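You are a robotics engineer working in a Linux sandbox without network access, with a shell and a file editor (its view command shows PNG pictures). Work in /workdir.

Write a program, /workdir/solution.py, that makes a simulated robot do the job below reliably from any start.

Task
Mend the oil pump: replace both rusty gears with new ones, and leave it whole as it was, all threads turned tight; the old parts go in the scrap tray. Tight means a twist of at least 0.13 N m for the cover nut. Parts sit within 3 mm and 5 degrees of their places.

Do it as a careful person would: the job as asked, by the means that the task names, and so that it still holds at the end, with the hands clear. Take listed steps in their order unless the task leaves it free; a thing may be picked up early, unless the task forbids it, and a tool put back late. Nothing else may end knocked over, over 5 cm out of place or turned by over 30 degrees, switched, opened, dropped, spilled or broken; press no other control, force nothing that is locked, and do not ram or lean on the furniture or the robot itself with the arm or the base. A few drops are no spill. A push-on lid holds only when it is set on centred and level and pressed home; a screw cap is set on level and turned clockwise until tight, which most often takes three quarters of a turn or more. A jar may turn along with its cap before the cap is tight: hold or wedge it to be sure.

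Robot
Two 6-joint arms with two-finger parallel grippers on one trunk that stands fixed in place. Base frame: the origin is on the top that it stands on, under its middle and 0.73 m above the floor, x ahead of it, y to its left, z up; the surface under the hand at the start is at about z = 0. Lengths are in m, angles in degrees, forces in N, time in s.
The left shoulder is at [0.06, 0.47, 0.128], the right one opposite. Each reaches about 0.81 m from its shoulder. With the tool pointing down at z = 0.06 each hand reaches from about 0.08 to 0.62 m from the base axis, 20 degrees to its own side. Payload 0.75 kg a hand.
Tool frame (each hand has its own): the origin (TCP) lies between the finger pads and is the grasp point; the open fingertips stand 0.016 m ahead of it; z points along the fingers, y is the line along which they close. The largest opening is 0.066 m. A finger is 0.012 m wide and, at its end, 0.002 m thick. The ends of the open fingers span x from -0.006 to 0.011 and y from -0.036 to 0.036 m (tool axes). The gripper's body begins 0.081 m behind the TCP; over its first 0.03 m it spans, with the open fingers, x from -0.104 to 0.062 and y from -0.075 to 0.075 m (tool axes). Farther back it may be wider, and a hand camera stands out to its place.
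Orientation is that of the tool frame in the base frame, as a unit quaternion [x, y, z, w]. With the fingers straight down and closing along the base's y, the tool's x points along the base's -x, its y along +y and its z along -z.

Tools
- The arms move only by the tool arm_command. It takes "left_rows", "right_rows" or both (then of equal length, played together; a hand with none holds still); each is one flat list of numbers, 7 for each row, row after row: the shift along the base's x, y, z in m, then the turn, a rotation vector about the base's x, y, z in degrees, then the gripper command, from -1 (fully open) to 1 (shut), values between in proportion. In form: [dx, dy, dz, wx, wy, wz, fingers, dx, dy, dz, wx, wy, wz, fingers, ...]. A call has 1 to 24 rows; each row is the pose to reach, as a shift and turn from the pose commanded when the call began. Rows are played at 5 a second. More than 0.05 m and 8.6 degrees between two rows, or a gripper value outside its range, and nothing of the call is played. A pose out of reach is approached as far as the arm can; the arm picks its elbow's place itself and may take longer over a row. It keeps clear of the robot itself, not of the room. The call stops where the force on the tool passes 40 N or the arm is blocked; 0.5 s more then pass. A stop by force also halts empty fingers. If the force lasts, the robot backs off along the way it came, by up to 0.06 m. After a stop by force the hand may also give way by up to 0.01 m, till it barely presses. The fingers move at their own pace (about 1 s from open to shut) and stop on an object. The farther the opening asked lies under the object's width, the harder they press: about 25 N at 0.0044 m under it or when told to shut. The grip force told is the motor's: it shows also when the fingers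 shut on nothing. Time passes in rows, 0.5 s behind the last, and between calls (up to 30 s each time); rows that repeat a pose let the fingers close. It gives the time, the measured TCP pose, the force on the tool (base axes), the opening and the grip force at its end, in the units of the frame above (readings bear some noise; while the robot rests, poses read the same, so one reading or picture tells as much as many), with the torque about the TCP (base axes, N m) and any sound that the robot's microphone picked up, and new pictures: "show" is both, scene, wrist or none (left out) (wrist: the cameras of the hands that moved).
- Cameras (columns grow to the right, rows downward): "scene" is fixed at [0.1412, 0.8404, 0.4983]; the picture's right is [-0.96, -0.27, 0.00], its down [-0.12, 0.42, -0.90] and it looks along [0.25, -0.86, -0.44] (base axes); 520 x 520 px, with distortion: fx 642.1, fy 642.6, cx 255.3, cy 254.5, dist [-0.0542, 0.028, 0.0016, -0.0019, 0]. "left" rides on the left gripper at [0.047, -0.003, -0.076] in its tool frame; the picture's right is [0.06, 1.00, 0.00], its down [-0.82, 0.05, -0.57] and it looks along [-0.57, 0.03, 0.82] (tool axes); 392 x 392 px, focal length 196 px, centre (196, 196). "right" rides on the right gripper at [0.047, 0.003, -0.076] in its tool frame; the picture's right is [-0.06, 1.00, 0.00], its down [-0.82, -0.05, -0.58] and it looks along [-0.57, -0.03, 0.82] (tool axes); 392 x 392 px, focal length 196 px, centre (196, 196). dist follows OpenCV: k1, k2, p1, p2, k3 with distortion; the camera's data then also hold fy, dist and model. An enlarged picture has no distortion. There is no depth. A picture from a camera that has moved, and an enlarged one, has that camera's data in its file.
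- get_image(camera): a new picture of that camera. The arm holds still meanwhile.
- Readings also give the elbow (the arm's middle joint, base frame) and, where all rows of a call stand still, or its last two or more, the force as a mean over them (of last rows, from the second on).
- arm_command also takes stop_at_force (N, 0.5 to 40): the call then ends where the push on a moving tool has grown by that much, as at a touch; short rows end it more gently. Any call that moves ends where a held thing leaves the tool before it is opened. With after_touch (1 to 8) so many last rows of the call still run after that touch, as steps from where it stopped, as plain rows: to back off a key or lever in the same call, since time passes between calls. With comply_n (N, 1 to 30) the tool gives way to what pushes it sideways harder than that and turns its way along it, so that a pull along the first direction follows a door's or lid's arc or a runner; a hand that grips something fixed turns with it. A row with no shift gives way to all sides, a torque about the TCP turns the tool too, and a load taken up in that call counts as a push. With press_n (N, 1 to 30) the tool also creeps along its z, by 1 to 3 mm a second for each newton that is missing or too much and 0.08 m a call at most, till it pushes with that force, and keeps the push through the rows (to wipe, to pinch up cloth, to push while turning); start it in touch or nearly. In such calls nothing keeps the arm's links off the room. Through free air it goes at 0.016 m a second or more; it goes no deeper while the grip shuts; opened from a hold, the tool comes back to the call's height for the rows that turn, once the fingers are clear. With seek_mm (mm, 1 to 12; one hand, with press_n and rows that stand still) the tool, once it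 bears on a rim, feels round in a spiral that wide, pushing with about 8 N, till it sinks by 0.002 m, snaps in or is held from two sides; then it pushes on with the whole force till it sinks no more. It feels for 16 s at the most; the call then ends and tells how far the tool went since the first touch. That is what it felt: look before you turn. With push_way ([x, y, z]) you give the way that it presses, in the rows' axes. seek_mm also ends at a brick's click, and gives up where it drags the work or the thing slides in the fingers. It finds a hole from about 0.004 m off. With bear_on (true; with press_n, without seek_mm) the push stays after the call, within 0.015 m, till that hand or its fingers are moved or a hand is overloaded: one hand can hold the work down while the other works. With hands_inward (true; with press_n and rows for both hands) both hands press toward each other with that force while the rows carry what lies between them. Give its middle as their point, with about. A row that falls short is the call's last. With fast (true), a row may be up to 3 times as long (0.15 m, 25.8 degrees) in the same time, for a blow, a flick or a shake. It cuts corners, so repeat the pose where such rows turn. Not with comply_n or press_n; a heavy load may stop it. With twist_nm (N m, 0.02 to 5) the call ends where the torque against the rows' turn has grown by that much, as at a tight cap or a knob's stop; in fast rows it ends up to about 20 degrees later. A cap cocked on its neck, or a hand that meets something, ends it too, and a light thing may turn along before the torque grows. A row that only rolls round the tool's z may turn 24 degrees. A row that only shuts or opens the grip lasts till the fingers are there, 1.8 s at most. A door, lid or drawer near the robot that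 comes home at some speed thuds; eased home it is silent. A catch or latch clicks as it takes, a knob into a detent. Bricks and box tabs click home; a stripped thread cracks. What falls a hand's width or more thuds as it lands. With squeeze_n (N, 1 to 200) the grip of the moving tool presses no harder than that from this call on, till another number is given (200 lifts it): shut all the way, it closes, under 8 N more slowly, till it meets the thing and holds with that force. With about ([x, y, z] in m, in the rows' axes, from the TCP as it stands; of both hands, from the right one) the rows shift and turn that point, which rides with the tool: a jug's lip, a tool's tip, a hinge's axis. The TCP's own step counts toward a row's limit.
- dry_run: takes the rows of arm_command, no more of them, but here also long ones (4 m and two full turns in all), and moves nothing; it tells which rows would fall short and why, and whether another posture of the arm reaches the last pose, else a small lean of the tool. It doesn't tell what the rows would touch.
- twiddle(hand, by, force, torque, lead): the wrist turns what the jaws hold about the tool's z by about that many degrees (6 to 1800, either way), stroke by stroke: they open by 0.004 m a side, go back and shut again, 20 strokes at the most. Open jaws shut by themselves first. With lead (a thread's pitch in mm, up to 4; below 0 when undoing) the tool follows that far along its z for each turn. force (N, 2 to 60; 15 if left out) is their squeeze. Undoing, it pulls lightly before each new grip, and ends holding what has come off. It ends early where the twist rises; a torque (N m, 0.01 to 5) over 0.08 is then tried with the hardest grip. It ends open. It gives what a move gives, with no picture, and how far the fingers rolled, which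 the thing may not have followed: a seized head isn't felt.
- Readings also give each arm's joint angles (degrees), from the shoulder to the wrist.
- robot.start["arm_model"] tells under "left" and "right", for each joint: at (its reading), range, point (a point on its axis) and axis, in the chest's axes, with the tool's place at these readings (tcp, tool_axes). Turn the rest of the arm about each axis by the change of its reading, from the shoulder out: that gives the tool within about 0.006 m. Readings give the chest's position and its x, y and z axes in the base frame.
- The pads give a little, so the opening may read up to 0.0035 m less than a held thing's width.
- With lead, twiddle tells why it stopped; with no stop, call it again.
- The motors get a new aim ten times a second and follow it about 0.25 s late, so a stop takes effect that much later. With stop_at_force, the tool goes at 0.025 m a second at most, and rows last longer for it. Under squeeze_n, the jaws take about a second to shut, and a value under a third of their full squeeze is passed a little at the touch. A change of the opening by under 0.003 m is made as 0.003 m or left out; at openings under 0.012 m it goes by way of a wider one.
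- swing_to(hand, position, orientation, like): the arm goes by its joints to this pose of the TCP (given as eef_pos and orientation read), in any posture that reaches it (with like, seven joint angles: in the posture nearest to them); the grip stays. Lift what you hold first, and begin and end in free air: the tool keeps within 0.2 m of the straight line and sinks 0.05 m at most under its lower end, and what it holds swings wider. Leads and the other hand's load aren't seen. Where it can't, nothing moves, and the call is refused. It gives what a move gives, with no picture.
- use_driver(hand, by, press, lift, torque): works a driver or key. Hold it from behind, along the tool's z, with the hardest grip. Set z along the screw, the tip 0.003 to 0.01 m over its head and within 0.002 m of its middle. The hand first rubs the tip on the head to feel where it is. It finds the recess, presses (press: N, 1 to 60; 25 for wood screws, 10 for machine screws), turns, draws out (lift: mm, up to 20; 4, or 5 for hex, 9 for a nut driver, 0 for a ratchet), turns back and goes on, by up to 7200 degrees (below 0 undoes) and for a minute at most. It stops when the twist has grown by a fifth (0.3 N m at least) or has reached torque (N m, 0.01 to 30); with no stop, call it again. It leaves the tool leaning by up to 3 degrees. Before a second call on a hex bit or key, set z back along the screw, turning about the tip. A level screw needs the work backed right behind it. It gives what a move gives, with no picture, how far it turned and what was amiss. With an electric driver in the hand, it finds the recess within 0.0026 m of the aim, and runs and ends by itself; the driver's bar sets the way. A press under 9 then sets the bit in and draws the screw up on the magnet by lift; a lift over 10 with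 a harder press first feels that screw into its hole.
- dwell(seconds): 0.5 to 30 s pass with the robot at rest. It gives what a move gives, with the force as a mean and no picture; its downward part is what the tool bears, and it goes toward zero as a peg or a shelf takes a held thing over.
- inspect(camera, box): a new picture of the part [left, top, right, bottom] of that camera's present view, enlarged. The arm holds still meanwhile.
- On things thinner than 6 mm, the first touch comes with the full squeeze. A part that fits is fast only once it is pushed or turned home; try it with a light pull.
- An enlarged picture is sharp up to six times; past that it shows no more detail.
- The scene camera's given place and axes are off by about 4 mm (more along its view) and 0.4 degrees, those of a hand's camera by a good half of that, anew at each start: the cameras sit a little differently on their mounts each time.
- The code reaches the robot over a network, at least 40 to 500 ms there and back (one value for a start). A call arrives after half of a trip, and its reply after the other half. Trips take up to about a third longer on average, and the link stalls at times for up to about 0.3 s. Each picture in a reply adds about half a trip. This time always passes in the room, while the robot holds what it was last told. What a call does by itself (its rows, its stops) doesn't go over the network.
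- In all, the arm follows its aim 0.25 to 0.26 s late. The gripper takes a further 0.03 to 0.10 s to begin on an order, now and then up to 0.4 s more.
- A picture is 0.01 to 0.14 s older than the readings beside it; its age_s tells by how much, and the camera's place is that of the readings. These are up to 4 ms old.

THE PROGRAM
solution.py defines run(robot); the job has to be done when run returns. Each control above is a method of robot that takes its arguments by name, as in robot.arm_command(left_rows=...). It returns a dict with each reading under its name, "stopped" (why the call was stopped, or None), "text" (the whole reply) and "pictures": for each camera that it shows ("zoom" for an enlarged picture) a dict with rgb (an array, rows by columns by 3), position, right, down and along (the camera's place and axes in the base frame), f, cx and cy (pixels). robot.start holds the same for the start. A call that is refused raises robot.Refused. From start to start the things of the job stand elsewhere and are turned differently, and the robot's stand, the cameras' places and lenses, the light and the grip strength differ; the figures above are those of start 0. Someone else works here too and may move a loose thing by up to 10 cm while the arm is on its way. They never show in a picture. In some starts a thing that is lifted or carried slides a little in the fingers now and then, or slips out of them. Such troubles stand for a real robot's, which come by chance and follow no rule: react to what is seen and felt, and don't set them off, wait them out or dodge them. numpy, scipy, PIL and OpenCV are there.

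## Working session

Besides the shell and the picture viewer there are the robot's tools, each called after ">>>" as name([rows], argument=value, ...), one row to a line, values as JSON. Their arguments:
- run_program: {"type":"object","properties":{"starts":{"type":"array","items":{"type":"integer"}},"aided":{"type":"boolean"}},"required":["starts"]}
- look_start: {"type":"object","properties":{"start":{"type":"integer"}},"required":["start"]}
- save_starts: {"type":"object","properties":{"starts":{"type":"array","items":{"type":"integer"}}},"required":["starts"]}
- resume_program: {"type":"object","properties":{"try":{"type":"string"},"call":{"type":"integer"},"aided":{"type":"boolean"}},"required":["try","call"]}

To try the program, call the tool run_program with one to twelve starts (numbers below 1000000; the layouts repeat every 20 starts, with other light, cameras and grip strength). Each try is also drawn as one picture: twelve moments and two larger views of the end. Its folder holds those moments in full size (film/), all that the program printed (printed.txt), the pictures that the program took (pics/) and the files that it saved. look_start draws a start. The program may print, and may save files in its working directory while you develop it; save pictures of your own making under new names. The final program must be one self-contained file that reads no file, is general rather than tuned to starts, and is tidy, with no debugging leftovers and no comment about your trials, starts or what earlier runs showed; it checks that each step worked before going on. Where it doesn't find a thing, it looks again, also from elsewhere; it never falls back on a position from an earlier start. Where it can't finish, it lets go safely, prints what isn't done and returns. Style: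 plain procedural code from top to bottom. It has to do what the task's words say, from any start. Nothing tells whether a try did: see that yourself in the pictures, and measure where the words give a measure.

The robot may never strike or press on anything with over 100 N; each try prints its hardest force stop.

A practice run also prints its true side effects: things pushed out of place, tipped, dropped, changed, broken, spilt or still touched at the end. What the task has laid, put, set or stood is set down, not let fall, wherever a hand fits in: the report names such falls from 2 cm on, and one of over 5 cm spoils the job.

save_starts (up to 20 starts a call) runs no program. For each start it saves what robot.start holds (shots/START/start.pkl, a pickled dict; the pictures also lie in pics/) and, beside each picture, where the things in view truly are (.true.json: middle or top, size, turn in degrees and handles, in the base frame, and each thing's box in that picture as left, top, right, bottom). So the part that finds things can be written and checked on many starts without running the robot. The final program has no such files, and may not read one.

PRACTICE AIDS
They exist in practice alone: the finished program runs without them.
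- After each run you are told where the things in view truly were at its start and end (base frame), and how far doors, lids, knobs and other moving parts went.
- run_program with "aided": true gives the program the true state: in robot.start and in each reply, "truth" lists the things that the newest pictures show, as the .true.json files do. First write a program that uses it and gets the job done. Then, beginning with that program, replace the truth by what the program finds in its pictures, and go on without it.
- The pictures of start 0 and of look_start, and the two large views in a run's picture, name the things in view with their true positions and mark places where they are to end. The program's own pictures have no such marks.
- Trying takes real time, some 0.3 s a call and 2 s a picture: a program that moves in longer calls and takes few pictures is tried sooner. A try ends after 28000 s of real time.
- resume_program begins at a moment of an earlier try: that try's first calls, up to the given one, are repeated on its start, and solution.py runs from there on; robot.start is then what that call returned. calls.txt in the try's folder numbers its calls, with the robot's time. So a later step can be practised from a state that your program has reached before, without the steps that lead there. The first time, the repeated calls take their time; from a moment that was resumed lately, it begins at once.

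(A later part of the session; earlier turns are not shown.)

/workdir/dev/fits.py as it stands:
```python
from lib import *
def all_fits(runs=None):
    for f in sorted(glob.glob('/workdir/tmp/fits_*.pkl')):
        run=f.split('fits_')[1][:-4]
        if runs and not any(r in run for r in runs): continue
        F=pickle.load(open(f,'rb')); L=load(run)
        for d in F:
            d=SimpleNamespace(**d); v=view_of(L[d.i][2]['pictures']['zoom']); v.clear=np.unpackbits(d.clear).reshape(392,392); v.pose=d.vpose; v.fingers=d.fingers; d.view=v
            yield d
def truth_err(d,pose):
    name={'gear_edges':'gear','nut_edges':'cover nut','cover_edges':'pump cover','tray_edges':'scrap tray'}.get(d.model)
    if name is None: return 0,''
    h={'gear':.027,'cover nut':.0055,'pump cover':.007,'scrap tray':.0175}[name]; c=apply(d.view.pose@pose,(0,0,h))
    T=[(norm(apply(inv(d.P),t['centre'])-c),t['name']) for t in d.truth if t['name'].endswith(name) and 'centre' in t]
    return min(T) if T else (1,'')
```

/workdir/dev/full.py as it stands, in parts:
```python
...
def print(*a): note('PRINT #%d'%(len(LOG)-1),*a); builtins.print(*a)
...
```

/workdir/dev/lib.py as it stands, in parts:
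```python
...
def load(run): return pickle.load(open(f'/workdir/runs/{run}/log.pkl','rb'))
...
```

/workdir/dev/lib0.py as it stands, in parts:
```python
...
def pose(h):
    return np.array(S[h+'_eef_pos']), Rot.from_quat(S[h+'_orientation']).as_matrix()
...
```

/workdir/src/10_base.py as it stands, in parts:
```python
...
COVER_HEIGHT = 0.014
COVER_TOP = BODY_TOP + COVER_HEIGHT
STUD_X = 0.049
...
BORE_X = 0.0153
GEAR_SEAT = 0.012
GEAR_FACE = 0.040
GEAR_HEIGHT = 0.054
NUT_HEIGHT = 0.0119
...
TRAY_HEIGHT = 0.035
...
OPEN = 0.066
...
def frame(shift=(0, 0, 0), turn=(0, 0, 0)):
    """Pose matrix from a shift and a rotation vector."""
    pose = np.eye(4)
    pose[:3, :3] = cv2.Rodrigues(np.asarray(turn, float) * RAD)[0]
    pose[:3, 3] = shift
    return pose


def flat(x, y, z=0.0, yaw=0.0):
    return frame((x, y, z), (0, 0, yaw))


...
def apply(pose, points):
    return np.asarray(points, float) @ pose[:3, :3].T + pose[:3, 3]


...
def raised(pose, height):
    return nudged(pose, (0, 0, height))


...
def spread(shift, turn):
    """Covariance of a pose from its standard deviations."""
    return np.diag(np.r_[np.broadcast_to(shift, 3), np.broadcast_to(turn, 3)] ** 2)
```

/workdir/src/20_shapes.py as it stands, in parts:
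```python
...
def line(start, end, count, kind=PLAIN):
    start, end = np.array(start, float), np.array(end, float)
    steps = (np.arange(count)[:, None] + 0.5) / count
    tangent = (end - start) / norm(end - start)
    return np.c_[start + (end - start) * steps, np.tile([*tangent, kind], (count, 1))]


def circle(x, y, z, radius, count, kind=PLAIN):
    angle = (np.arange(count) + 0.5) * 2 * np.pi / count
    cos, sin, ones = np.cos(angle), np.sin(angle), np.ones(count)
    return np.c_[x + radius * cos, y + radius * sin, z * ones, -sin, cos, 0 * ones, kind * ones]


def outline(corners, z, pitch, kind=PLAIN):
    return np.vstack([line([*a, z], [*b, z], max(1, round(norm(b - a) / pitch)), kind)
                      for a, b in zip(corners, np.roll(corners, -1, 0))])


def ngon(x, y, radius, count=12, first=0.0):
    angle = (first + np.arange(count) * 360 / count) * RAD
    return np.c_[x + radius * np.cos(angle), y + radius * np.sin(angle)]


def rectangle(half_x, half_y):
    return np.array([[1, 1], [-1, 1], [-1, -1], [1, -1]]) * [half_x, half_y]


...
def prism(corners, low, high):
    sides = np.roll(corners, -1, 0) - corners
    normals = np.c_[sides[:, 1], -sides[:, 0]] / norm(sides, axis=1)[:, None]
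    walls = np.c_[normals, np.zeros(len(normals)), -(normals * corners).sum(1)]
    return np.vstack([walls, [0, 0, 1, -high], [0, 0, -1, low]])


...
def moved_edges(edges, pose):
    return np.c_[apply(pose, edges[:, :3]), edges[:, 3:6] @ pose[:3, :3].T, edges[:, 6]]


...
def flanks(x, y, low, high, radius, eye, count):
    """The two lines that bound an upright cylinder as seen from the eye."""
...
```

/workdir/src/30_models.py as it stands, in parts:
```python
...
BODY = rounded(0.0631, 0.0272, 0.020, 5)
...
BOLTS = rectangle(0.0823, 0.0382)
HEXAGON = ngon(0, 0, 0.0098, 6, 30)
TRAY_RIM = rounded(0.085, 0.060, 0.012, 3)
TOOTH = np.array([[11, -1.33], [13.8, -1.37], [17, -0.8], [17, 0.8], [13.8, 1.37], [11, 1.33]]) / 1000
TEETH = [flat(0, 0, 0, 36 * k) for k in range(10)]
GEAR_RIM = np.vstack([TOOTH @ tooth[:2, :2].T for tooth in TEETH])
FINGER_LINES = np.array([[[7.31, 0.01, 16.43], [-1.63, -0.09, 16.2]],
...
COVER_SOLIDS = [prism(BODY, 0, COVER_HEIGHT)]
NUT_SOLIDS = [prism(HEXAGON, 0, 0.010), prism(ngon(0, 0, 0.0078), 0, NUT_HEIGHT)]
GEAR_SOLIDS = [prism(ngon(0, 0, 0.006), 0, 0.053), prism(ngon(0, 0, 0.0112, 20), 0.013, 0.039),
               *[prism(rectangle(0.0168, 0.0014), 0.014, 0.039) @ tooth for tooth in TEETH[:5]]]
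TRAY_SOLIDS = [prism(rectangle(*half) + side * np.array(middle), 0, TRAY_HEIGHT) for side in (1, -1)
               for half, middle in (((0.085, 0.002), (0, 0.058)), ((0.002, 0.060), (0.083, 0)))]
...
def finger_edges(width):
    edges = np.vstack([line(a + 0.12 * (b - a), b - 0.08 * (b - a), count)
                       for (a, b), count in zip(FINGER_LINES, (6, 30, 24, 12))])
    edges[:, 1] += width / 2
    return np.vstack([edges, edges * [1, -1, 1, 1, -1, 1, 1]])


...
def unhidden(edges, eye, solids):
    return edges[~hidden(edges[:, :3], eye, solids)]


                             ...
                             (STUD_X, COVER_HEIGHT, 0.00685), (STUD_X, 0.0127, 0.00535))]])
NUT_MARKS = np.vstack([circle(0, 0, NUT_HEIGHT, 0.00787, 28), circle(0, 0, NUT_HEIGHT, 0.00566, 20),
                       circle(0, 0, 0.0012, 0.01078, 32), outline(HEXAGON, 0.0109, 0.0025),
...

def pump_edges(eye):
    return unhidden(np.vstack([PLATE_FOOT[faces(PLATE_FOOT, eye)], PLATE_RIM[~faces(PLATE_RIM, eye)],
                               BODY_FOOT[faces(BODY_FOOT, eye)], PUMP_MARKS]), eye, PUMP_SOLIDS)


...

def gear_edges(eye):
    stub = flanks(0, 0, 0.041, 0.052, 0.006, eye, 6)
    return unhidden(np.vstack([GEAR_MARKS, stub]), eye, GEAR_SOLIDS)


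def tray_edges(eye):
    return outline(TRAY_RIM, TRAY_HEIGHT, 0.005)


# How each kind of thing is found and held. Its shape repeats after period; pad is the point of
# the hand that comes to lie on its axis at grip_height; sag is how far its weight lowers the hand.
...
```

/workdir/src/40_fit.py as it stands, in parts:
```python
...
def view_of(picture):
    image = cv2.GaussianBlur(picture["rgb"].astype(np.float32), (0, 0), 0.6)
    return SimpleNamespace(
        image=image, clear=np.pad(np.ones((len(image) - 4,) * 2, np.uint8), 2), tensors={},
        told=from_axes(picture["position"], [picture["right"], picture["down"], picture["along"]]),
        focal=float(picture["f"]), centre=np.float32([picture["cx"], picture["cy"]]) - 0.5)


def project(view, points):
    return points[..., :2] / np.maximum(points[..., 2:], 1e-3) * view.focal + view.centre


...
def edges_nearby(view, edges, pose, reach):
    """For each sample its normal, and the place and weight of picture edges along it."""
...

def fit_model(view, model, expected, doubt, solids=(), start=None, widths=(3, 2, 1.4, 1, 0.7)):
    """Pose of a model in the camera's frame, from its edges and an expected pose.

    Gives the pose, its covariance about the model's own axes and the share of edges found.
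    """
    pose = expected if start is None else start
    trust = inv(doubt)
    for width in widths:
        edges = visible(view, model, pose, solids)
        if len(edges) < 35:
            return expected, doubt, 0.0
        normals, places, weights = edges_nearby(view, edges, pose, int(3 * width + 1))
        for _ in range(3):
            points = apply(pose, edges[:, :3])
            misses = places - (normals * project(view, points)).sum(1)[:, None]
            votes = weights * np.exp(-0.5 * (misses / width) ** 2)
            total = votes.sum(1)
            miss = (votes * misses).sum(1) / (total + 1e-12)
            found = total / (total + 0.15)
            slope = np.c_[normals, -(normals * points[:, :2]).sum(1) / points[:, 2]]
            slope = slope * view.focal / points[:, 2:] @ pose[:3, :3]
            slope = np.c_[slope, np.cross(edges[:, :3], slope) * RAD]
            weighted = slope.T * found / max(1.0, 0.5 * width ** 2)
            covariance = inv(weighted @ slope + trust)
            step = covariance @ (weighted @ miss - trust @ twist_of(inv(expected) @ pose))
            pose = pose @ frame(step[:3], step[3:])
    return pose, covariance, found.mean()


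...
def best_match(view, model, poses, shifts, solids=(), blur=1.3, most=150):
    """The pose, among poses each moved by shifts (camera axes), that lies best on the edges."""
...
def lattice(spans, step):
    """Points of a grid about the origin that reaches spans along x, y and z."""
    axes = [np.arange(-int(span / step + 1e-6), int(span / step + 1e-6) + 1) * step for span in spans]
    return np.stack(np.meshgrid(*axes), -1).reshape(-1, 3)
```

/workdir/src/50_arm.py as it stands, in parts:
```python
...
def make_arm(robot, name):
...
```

View /workdir/tmp/a.png

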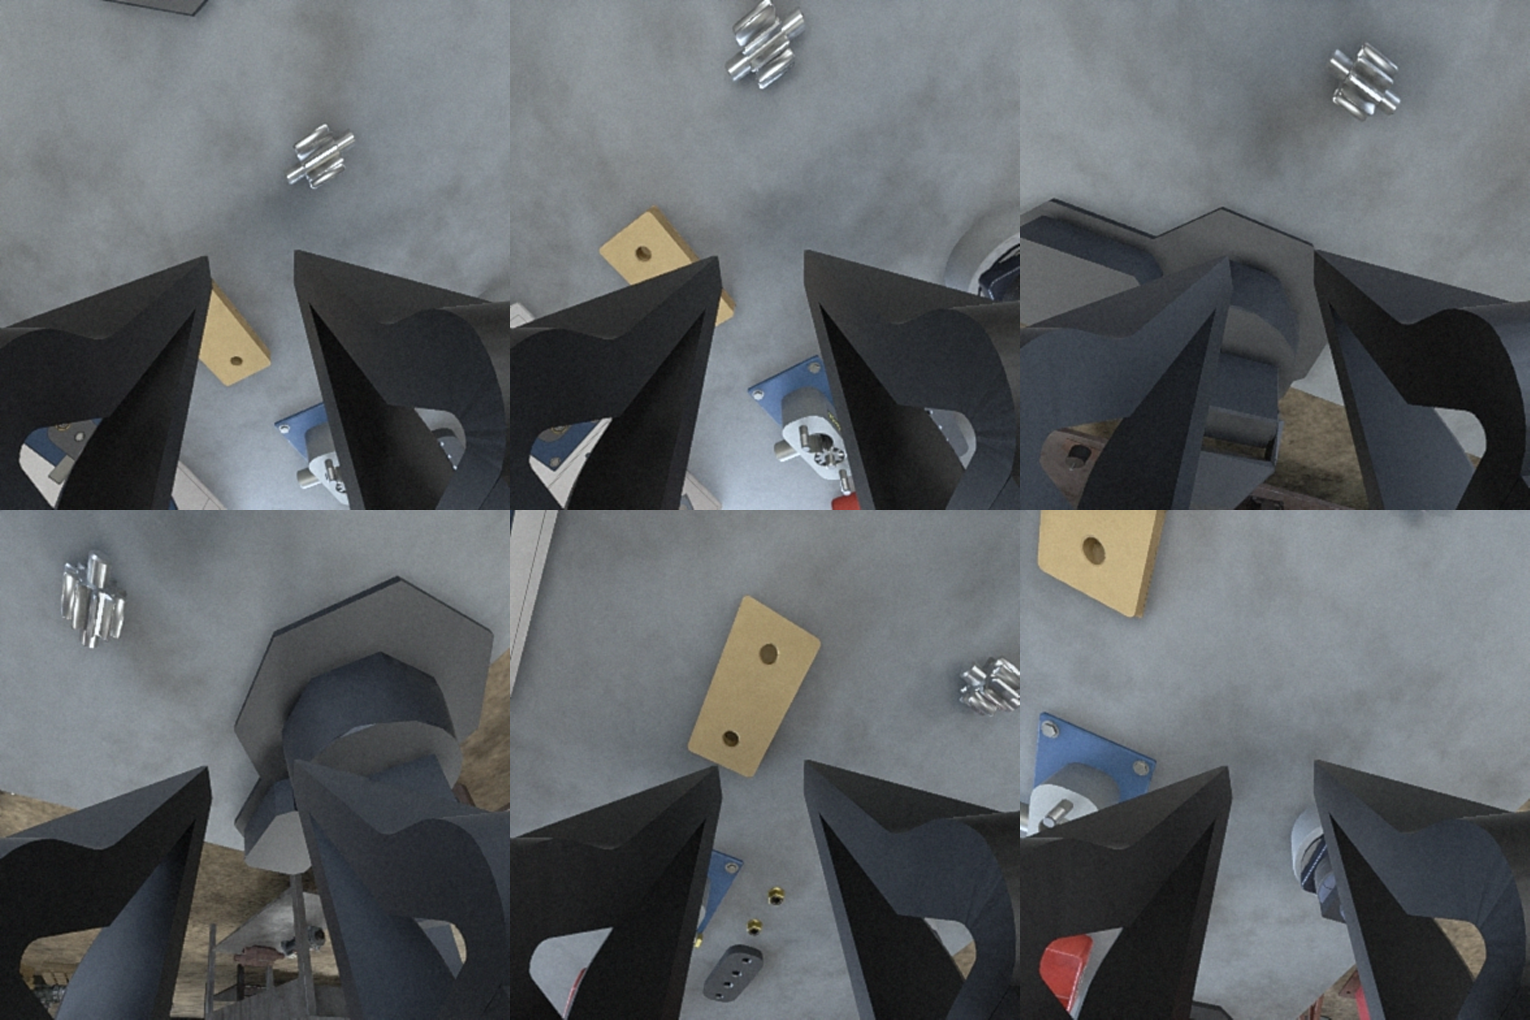

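```bash
cd /workdir && awk '/===== .* fit_nut/{c++} c>=2' runs/015_start45/notes.txt | grep -v "arm_command stopped" | sed -n '24,62p' | cut -c1-150
```

```text
#495 t852 settle True calls 2 miss [ 0.2 -1.  -1.3  0.2  0.2  0.3] 
#497 t857 stroke -300 z69.5 r (-49.2 -1.2 91.1) h7 lean1 q[61, 34, 67, 3, 79, 150] w16.3 F[-5.7, -10.3, -3.1] M[0.32, -0.04, 0.01] 
#500 t864 settle True calls 2 miss [-0.7  1.  -1.6 -0.1  0.2 -0.3] 
#502 t869 stroke -300 z68.3 r (-49.0 -1.1 90.6) h7 lean1 q[61, 33, 67, 2, 78, 150] w16.3 F[-5.0, -9.8, 0.3] M[0.28, -0.09, 0.03] 
#505 t876 settle True calls 2 miss [-0.  -0.7 -1.5 -0.1 -0.   0.1] 
#507 t882 stroke -300 z67.0 r (-49.4 -1.1 88.5) h7 lean1 q[61, 34, 67, 3, 78, 150] w16.3 F[-3.3, -5.2, -0.3] M[0.13, 0.04, 0.02] 
#510 t889 settle True calls 2 miss [ 1.1  0.5 -1.3  0.   0.   0.1] 
# 514 STOPPED stopped in row 5 (right hand): the torque grew by the amount asked; the commanded pose is now the measured one
#514 t904 stroke -300 z66.0 r (-48.0 -1.8 87.4) h56 lean1 q[61, 33, 68, 3, 78, 100] w16.3 F[-0.7, -0.2, 0.4] M[-0.06, 0.07, -0.13] 
#515 t905 stroke -3 z66.0 r (-48.1 -1.9 87.4) h55 lean1 q[61, 33, 68, 3, 78, 101] w16.3 F[0.7, 0.7, -0.1] M[0.02, 0.08, 0.18] 
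#516 t906 stroke -3 z66.0 r (-48.2 -2.2 87.4) h52 lean1 q[61, 33, 68, 3, 78, 104] w16.5 F[-0.8, -1.5, -0.3] M[-0.19, 0.16, 0.22] 
#517 t907 stroke -3 z66.0 r (-48.7 -2.5 87.4) h49 lean1 q[61, 33, 68, 3, 78, 107] w16.7 F[-1.2, -0.5, -0.5] M[-0.16, 0.13, 0.22] 
#518 t909 stroke -3 z66.0 r (-49.0 -2.8 87.5) h46 lean1 q[61, 33, 68, 3, 78, 110] w16.9 F[2.1, 3.0, 0.1] M[-0.27, 0.3, 0.2] 
#519 t910 stroke -3 z66.0 r (-49.3 -2.9 87.2) h43 lean1 q[61, 33, 68, 3, 78, 113] w17.2 F[1.3, 3.1, 0.7] M[-0.2, 0.23, 0.22] 
#520 t911 stroke -3 z66.0 r (-49.7 -3.2 87.2) h40 lean2 q[61, 33, 68, 3, 77, 117] w17.4 F[2.6, 5.8, 0.7] M[-0.25, 0.23, 0.21] 
#521 t913 stroke -3 z66.0 r (-50.2 -3.6 87.3) h37 lean2 q[61, 33, 68, 3, 77, 120] w17.4 F[1.2, 4.0, 0.2] M[-0.22, 0.16, 0.22] 
#522 t914 stroke -3 z66.0 r (-51.3 -4.0 87.6) h33 lean2 q[61, 33, 68, 3, 77, 124] w16.5 F[-0.7, 1.1, 0.6] M[-0.07, 0.04, 0.05] 
#523 t915 stroke -3 z66.0 r (-53.3 -4.6 88.7) h30 lean2 q[62, 33, 68, 3, 77, 127] w14.3 F[-0.1, 3.0, -0.5] M[-0.03, 0.07, 0.02] 
#524 t916 stroke -3 z66.0 r (-55.6 -5.5 89.3) h28 lean3 q[62, 33, 68, 3, 77, 130] w11.0 F[1.0, 6.8, 0.1] M[-0.01, 0.09, 0.09] 
#525 t917 stroke -3 z66.0 r (-56.0 -5.3 89.3) h25 lean3 q[62, 33, 68, 3, 77, 132] w10.6 F[2.4, 8.4, -0.5] M[0.04, 0.15, 0.08] 
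#526 t919 stroke -3 z66.0 r (-56.5 -5.1 89.5) h22 lean3 q[62, 33, 68, 2, 77, 136] w10.1 F[6.0, 13.1, -0.2] M[-0.02, 0.13, 0.12] 
#527 t920 stroke -3 z66.0 r (-56.9 -5.0 89.5) h19 lean3 q[62, 33, 67, 2, 77, 138] w9.9 F[0.7, 5.9, -2.0] M[0.2, 0.0, 0.12] 
#528 t921 stroke -3 z66.0 r (-57.4 -5.1 89.5) h16 lean3 q[62, 34, 67, 3, 77, 141] w9.2 F[1.0, 6.0, -1.4] M[0.38, -0.1, 0.08] 
#529 t922 stroke -3 z66.0 r (-59.0 -2.4 90.6) h12 lean4 q[62, 33, 67, 2, 76, 145] w2.0 F[5.4, 15.7, -4.1] M[-0.02, -0.06, 0.05] 
# 530 STOPPED stopped in row 1 (right hand): the held thing left the tool; the commanded pose is now the measured one
#530 t923 stroke -3 z66.0 r (-58.7 -4.7 91.1) h12 lean3 q[62, 33, 67, 2, 77, 145] w0.0 F[-0.6, -3.3, -0.9] M[0.24, -0.06, -0.01] 
# 531 STOPPED stopped in row 9 (right hand): the force on the tool passed its limit at 47 N (the readings are from after the stop); the commanded pose
# 531 arm_command stops so far: 1, the hardest at 47 N
# 532 arm_command stops so far: 1, the hardest at 47 N
# 533 arm_command stops so far: 1, the hardest at 47 N
# 534 arm_command stops so far: 1, the hardest at 47 N
# 535 arm_command stops so far: 1, the hardest at 47 N
# 536 arm_command stops so far: 1, the hardest at 47 N
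# 537 arm_command stops so far: 1, the hardest at 47 N
# 538 arm_command stops so far: 1, the hardest at 47 N
# 539 STOPPED stopped in row 6 (right hand): the force on the tool passed its limit at 40 N (the readings are from after the stop); the commanded pose
# 539 arm_command stops so far: 2, the hardest at 47 N
#539 t942 settle False calls 8 miss [ 3.2 21.  -4.3  1.2 -0.  -0.6] 
# 540 arm_command stops so far: 2, the hardest at 47 N
```

```bash
cd /workdir && mkdir -p old/src2 && cp src/*.py old/src2/ && python3 - <<'E'
import re
def sub(f,a,b,n=1):
    s=open(f).read(); assert s.count(a)>=1,(f,a); open(f,'w').write(s.replace(a,b) if n==0 else s.replace(a,b,n))
def block(f,start,end,new):
    s=open(f).read(); i=s.index(start); j=s.index(end,i) if end else len(s); open(f,'w').write(s[:i]+new+s[j:])
M='src/30_models.py'
sub(M,"HEXAGON = ngon(0, 0, 0.0098, 6, 30)","HEXAGON = ngon(0, 0, 0.00987, 6, 30)")
sub(M,"TOOTH = np.array([[11, -1.33], [13.8, -1.37], [17, -0.8], [17, 0.8], [13.8, 1.37], [11, 1.33]]) / 1000",
      "TOOTH = np.array([[11.08, -1.34], [13.9, -1.38], [17.12, -0.8], [17.12, 0.8], [13.9, 1.38], [11.08, 1.34]]) / 1000")
sub(M,"GEAR_RIM = np.vstack","OTHER_END = frame((0, 0, GEAR_HEIGHT), (180, 0, 0))\nGEAR_RIM = np.vstack")
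block(M,"GEAR_SOLIDS = ","TRAY_SOLIDS",'''GEAR_SOLIDS = [prism(ngon(0, 0, 0.006), 0.001, 0.053), prism(ngon(0, 0, 0.0112, 20), 0.0145, 0.039),
               *[prism(rectangle(0.0168, 0.0014), 0.015, 0.039) @ tooth for tooth in TEETH[:5]]]
''')
block(M,"NUT_MARKS = ","def pump_edges",'''NUT_MARKS = np.vstack([circle(0, 0, NUT_HEIGHT, 0.007925, 28), circle(0, 0, NUT_HEIGHT, 0.0057, 20),
                       circle(0, 0, 0.0012, 0.01086, 32), outline(HEXAGON, 0.0109, 0.0025),
                       *[line([*corner, 0.004], [*corner, 0.0095], 3) for corner in HEXAGON]])
GEAR_END = np.vstack([outline(GEAR_RIM, GEAR_FACE, 0.002), circle(0, 0, GEAR_HEIGHT, 0.00463, 18),
                      circle(0, 0, 0.0526, 0.00604, 18), circle(0, 0, GEAR_FACE, 0.00604, 18)])
GEAR_TIPS = np.vstack([moved_edges(line([0.0181, y, 0.016], [0.0181, y, 0.037], 5), tooth)
                       for tooth in TEETH for y in (0.00075, -0.00075)])


''')
block(M,"def gear_edges","def tray_edges",'''def gear_edges(eye):
    end = np.vstack([GEAR_END, flanks(0, 0, 0.041, 0.052, 0.00604, eye, 6)])
    ends = [end] * int(eye[2] > -norm(eye[:2]))
    if eye[2] < norm(eye[:2]):
        ends += [moved_edges(GEAR_END, OTHER_END), flanks(0, 0, 0.002, 0.013, 0.00604, eye, 6)]
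    return unhidden(np.vstack([GEAR_TIPS, *ends]), eye, GEAR_SOLIDS)


''')
block(M,"# How each kind of thing",None,'''def resting(kind, tilt, bearings, phases):
    """Poses in which a thing, tilted so far about its middle, touches the ground round the origin."""
    poses = [flat(0, 0, 0, bearing) @ frame(turn=(0, tilt, 0)) @ flat(0, 0, -kind.height / 2, phase)
             for bearing in bearings for phase in phases]
    return [raised(pose, -apply(pose, kind.corners)[:, 2].min()) for pose in poses]


def rims(*levels):
    return np.vstack([np.c_[rim, np.full(len(rim), z)] for rim, z in levels])


# How each kind of thing is found and held. Its shape repeats after period, and for each of its
# ends; a fit counts from sure on. The hand's point pad comes to lie on its axis at grip_height.
# It finds its guides on the pump from play off. Its weight lowers the hand by sag.
NUT = SimpleNamespace(
    name="nut", edges=nut_edges, solids=NUT_SOLIDS, height=NUT_HEIGHT,
    corners=rims((ngon(0, 0, 0.0108), 0), (HEXAGON, 0.011)), period=60, ends=[np.eye(4)],
    yaw_step=15, step=0.001, blur=1.0, seen_from=0.11, sure=0.36,
    pad=(0.0022, 0, 0.012), grip_height=0.008, headings=range(30, 390, 60), leans=(0,),
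    opening=0.034, width=0.0161, play=0.0013, sag=0.0)
GEAR = SimpleNamespace(
    name="gear", edges=gear_edges, solids=GEAR_SOLIDS, height=GEAR_HEIGHT,
    corners=rims(*[(ngon(0, 0, radius, 10), z) for radius, z in ((0.005, 0), (0.018, 0.014), (0.018, GEAR_FACE),
                                                                 (0.005, GEAR_HEIGHT))]),
    period=36, ends=[np.eye(4), OTHER_END], yaw_step=9, step=0.0012, blur=0.9, seen_from=0.17, sure=0.26,
    pad=(0.002, 0, 0.0125), grip_height=0.0468, headings=range(0, 360, 18),
    leans=(0, 15, -15, 30, -25, 45, -45, 55, -50), opening=0.024, width=0.0112, play=0.0013, sag=0.002)
COVER = SimpleNamespace(
    name="cover", edges=cover_edges, solids=COVER_SOLIDS, height=COVER_HEIGHT,
    corners=rims(*[(outline(BODY, 0, 0.02)[:, :2], z) for z in (0, COVER_HEIGHT)]), period=180, ends=[np.eye(4)],
    yaw_step=6, step=0.003, blur=1.3, seen_from=0.2, sure=0.36,
    pad=(0.0027, 0, 0.0125), grip_height=0.007, headings=(0, 180), leans=(0, 15, -15),
    opening=OPEN, width=0.0539, play=0.0024, sag=0.005)
TRAY = SimpleNamespace(
    name="scrap tray", edges=tray_edges, solids=TRAY_SOLIDS, height=TRAY_HEIGHT,
    corners=rims((TRAY_RIM, 0), (TRAY_RIM, TRAY_HEIGHT)), period=180,
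    yaw_step=6, step=0.004, blur=1.5, seen_from=0.24, sure=0.45)
''')
F='src/40_fit.py'
sub(F,'''def fit_model(view''','''def agreement(view, edges, pose):
    """By how much the picture has more edges on the samples than just beside them, from 0 to 1."""
    normals, places, weights = edges_nearby(view, edges, pose, 6)
    misses = places - (normals * project(view, apply(pose, edges[:, :3]))).sum(1)[:, None]
    totals = [(weights * np.exp(-0.5 * (misses - aside) ** 2)).sum(1) for aside in (0, 2.6, -2.6)]
    on, *beside = [(total / (total + 0.15)).mean() for total in totals]
    return (on - np.mean(beside)) / (1 - np.mean(beside))


def fit_model(view''')
sub(F,"and the share of edges found.","and how well the picture agrees.")
sub(F,"    return pose, covariance, found.mean()","    return pose, covariance, agreement(view, edges, pose)")
E
cd dev; cat > g12.py <<'E'
from fits import *
import collections
G=collections.defaultdict(list); R={'nut_edges':[],'gear_edges':[]}; prev=None
for d in all_fits():
    if d.model in R and d.who!='detect':
        e,name=truth_err(d,d.res[0])
        if e<.005:
            p,c,f=fit_model(d.view,globals()[d.model],d.expected,d.doubt,d.solids,d.res[0],(2,1.4,1)); G[d.who,name].append(f)
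    if d.who=='recognise' and d.model in R and prev is not None and prev.who=='sight_pump' and prev.i==d.i-1 and prev.run==d.run:
        w=d.view.pose@d.res[0]
        nut=d.model=='nut_edges'; nom=np.array([np.sign(w[0,3])*(STUD_X if nut else BORE_X),0,COVER_TOP if nut else GEAR_SEAT])
        if norm(w[:3,3]-nom)<.004:
            p,c,f=fit_model(d.view,globals()[d.model],d.res[0],spread(.02,[1,1,20]),d.solids,None,(2,1.4,1))
            mid=(0,0,.008 if nut else .045); e=apply(d.view.pose@p,mid)-nom-mid; ray=nom+mid-d.view.pose[:3,3]; dist=norm(ray); ray/=dist
            h=d.view.pose[:2,2]/norm(d.view.pose[:2,2]); R[d.model].append([e[:2]@h,e[:2]@[-h[1],h[0]],e[2],e@ray,dist])
    prev=d
for k,v in R.items():
    v=np.array(v)*1000; print(k,len(v),'ahead,left,up,along,dist: mean',v.mean(0),'sd',v.std(0))
for k in G: print(k,np.percentile(G[k],[0,10,50,90]))
for run in sorted(glob.glob('/workdir/runs/01[345]*/log.pkl')):
    st=pickle.load(open(run,'rb'))[0][2]; out=[]
    for h in('left','right'):
        arm=make_arm(SimpleNamespace(start=st),h); v=view_of(st['pictures'][h]); ed=finger_edges(arm.width); ex=inv(arm.told_mount)
        s,_=best_match(v,lambda e:ed,[ex],lattice([.008]*3,.0008)); out.append(round(fit_model(v,lambda e:ed,ex,spread(.01,.02),start=s,widths=(2,1.4,1,.7))[2],2))
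    print(*out,end=' | ')
E
python3 g12.py
```

```text
nut_edges 24 ahead,left,up,along,dist: mean [ -0.17  -0.04  -0.03  -0.04 124.76] sd [0.26 0.29 0.19 0.24 5.45]
gear_edges 24 ahead,left,up,along,dist: mean [  0.11  -0.01   0.26  -0.19 135.46] sd [0.33 0.14 0.62 0.66 6.52]
('recognise', 'cover nut') [0.57 0.64 0.67 0.7 ]
('measure_hold', 'cover nut') [0.57 0.61 0.67 0.71]
('recognise', 'rusty gear') [0.4  0.46 0.59 0.62]
('measure_hold', 'rusty gear') [0.31 0.44 0.63 0.68]
('recognise', 'bright gear') [0.37 0.4  0.53 0.66]
('measure_hold', 'bright gear') [0.43 0.46 0.57 0.62]
0.8 0.82 | 0.79 0.77 | 0.77 0.81 | 0.81 0.81 | 0.79 0.81 | 0.8 0.82 | 0.8 0.81 | 0.8 0.81 | 0.79 0.8 | 0.78 0.77 | 0.8 0.82 | 0.82 0.79 | 0.8 0.79 | 0.78 0.81 | 0.81 0.8 | 0.8 0.8 | 0.8 0.81 | 0.79 0.79 | 0.79 0.81 | 0.8 0.79 | 0.78 0.79 | 
```

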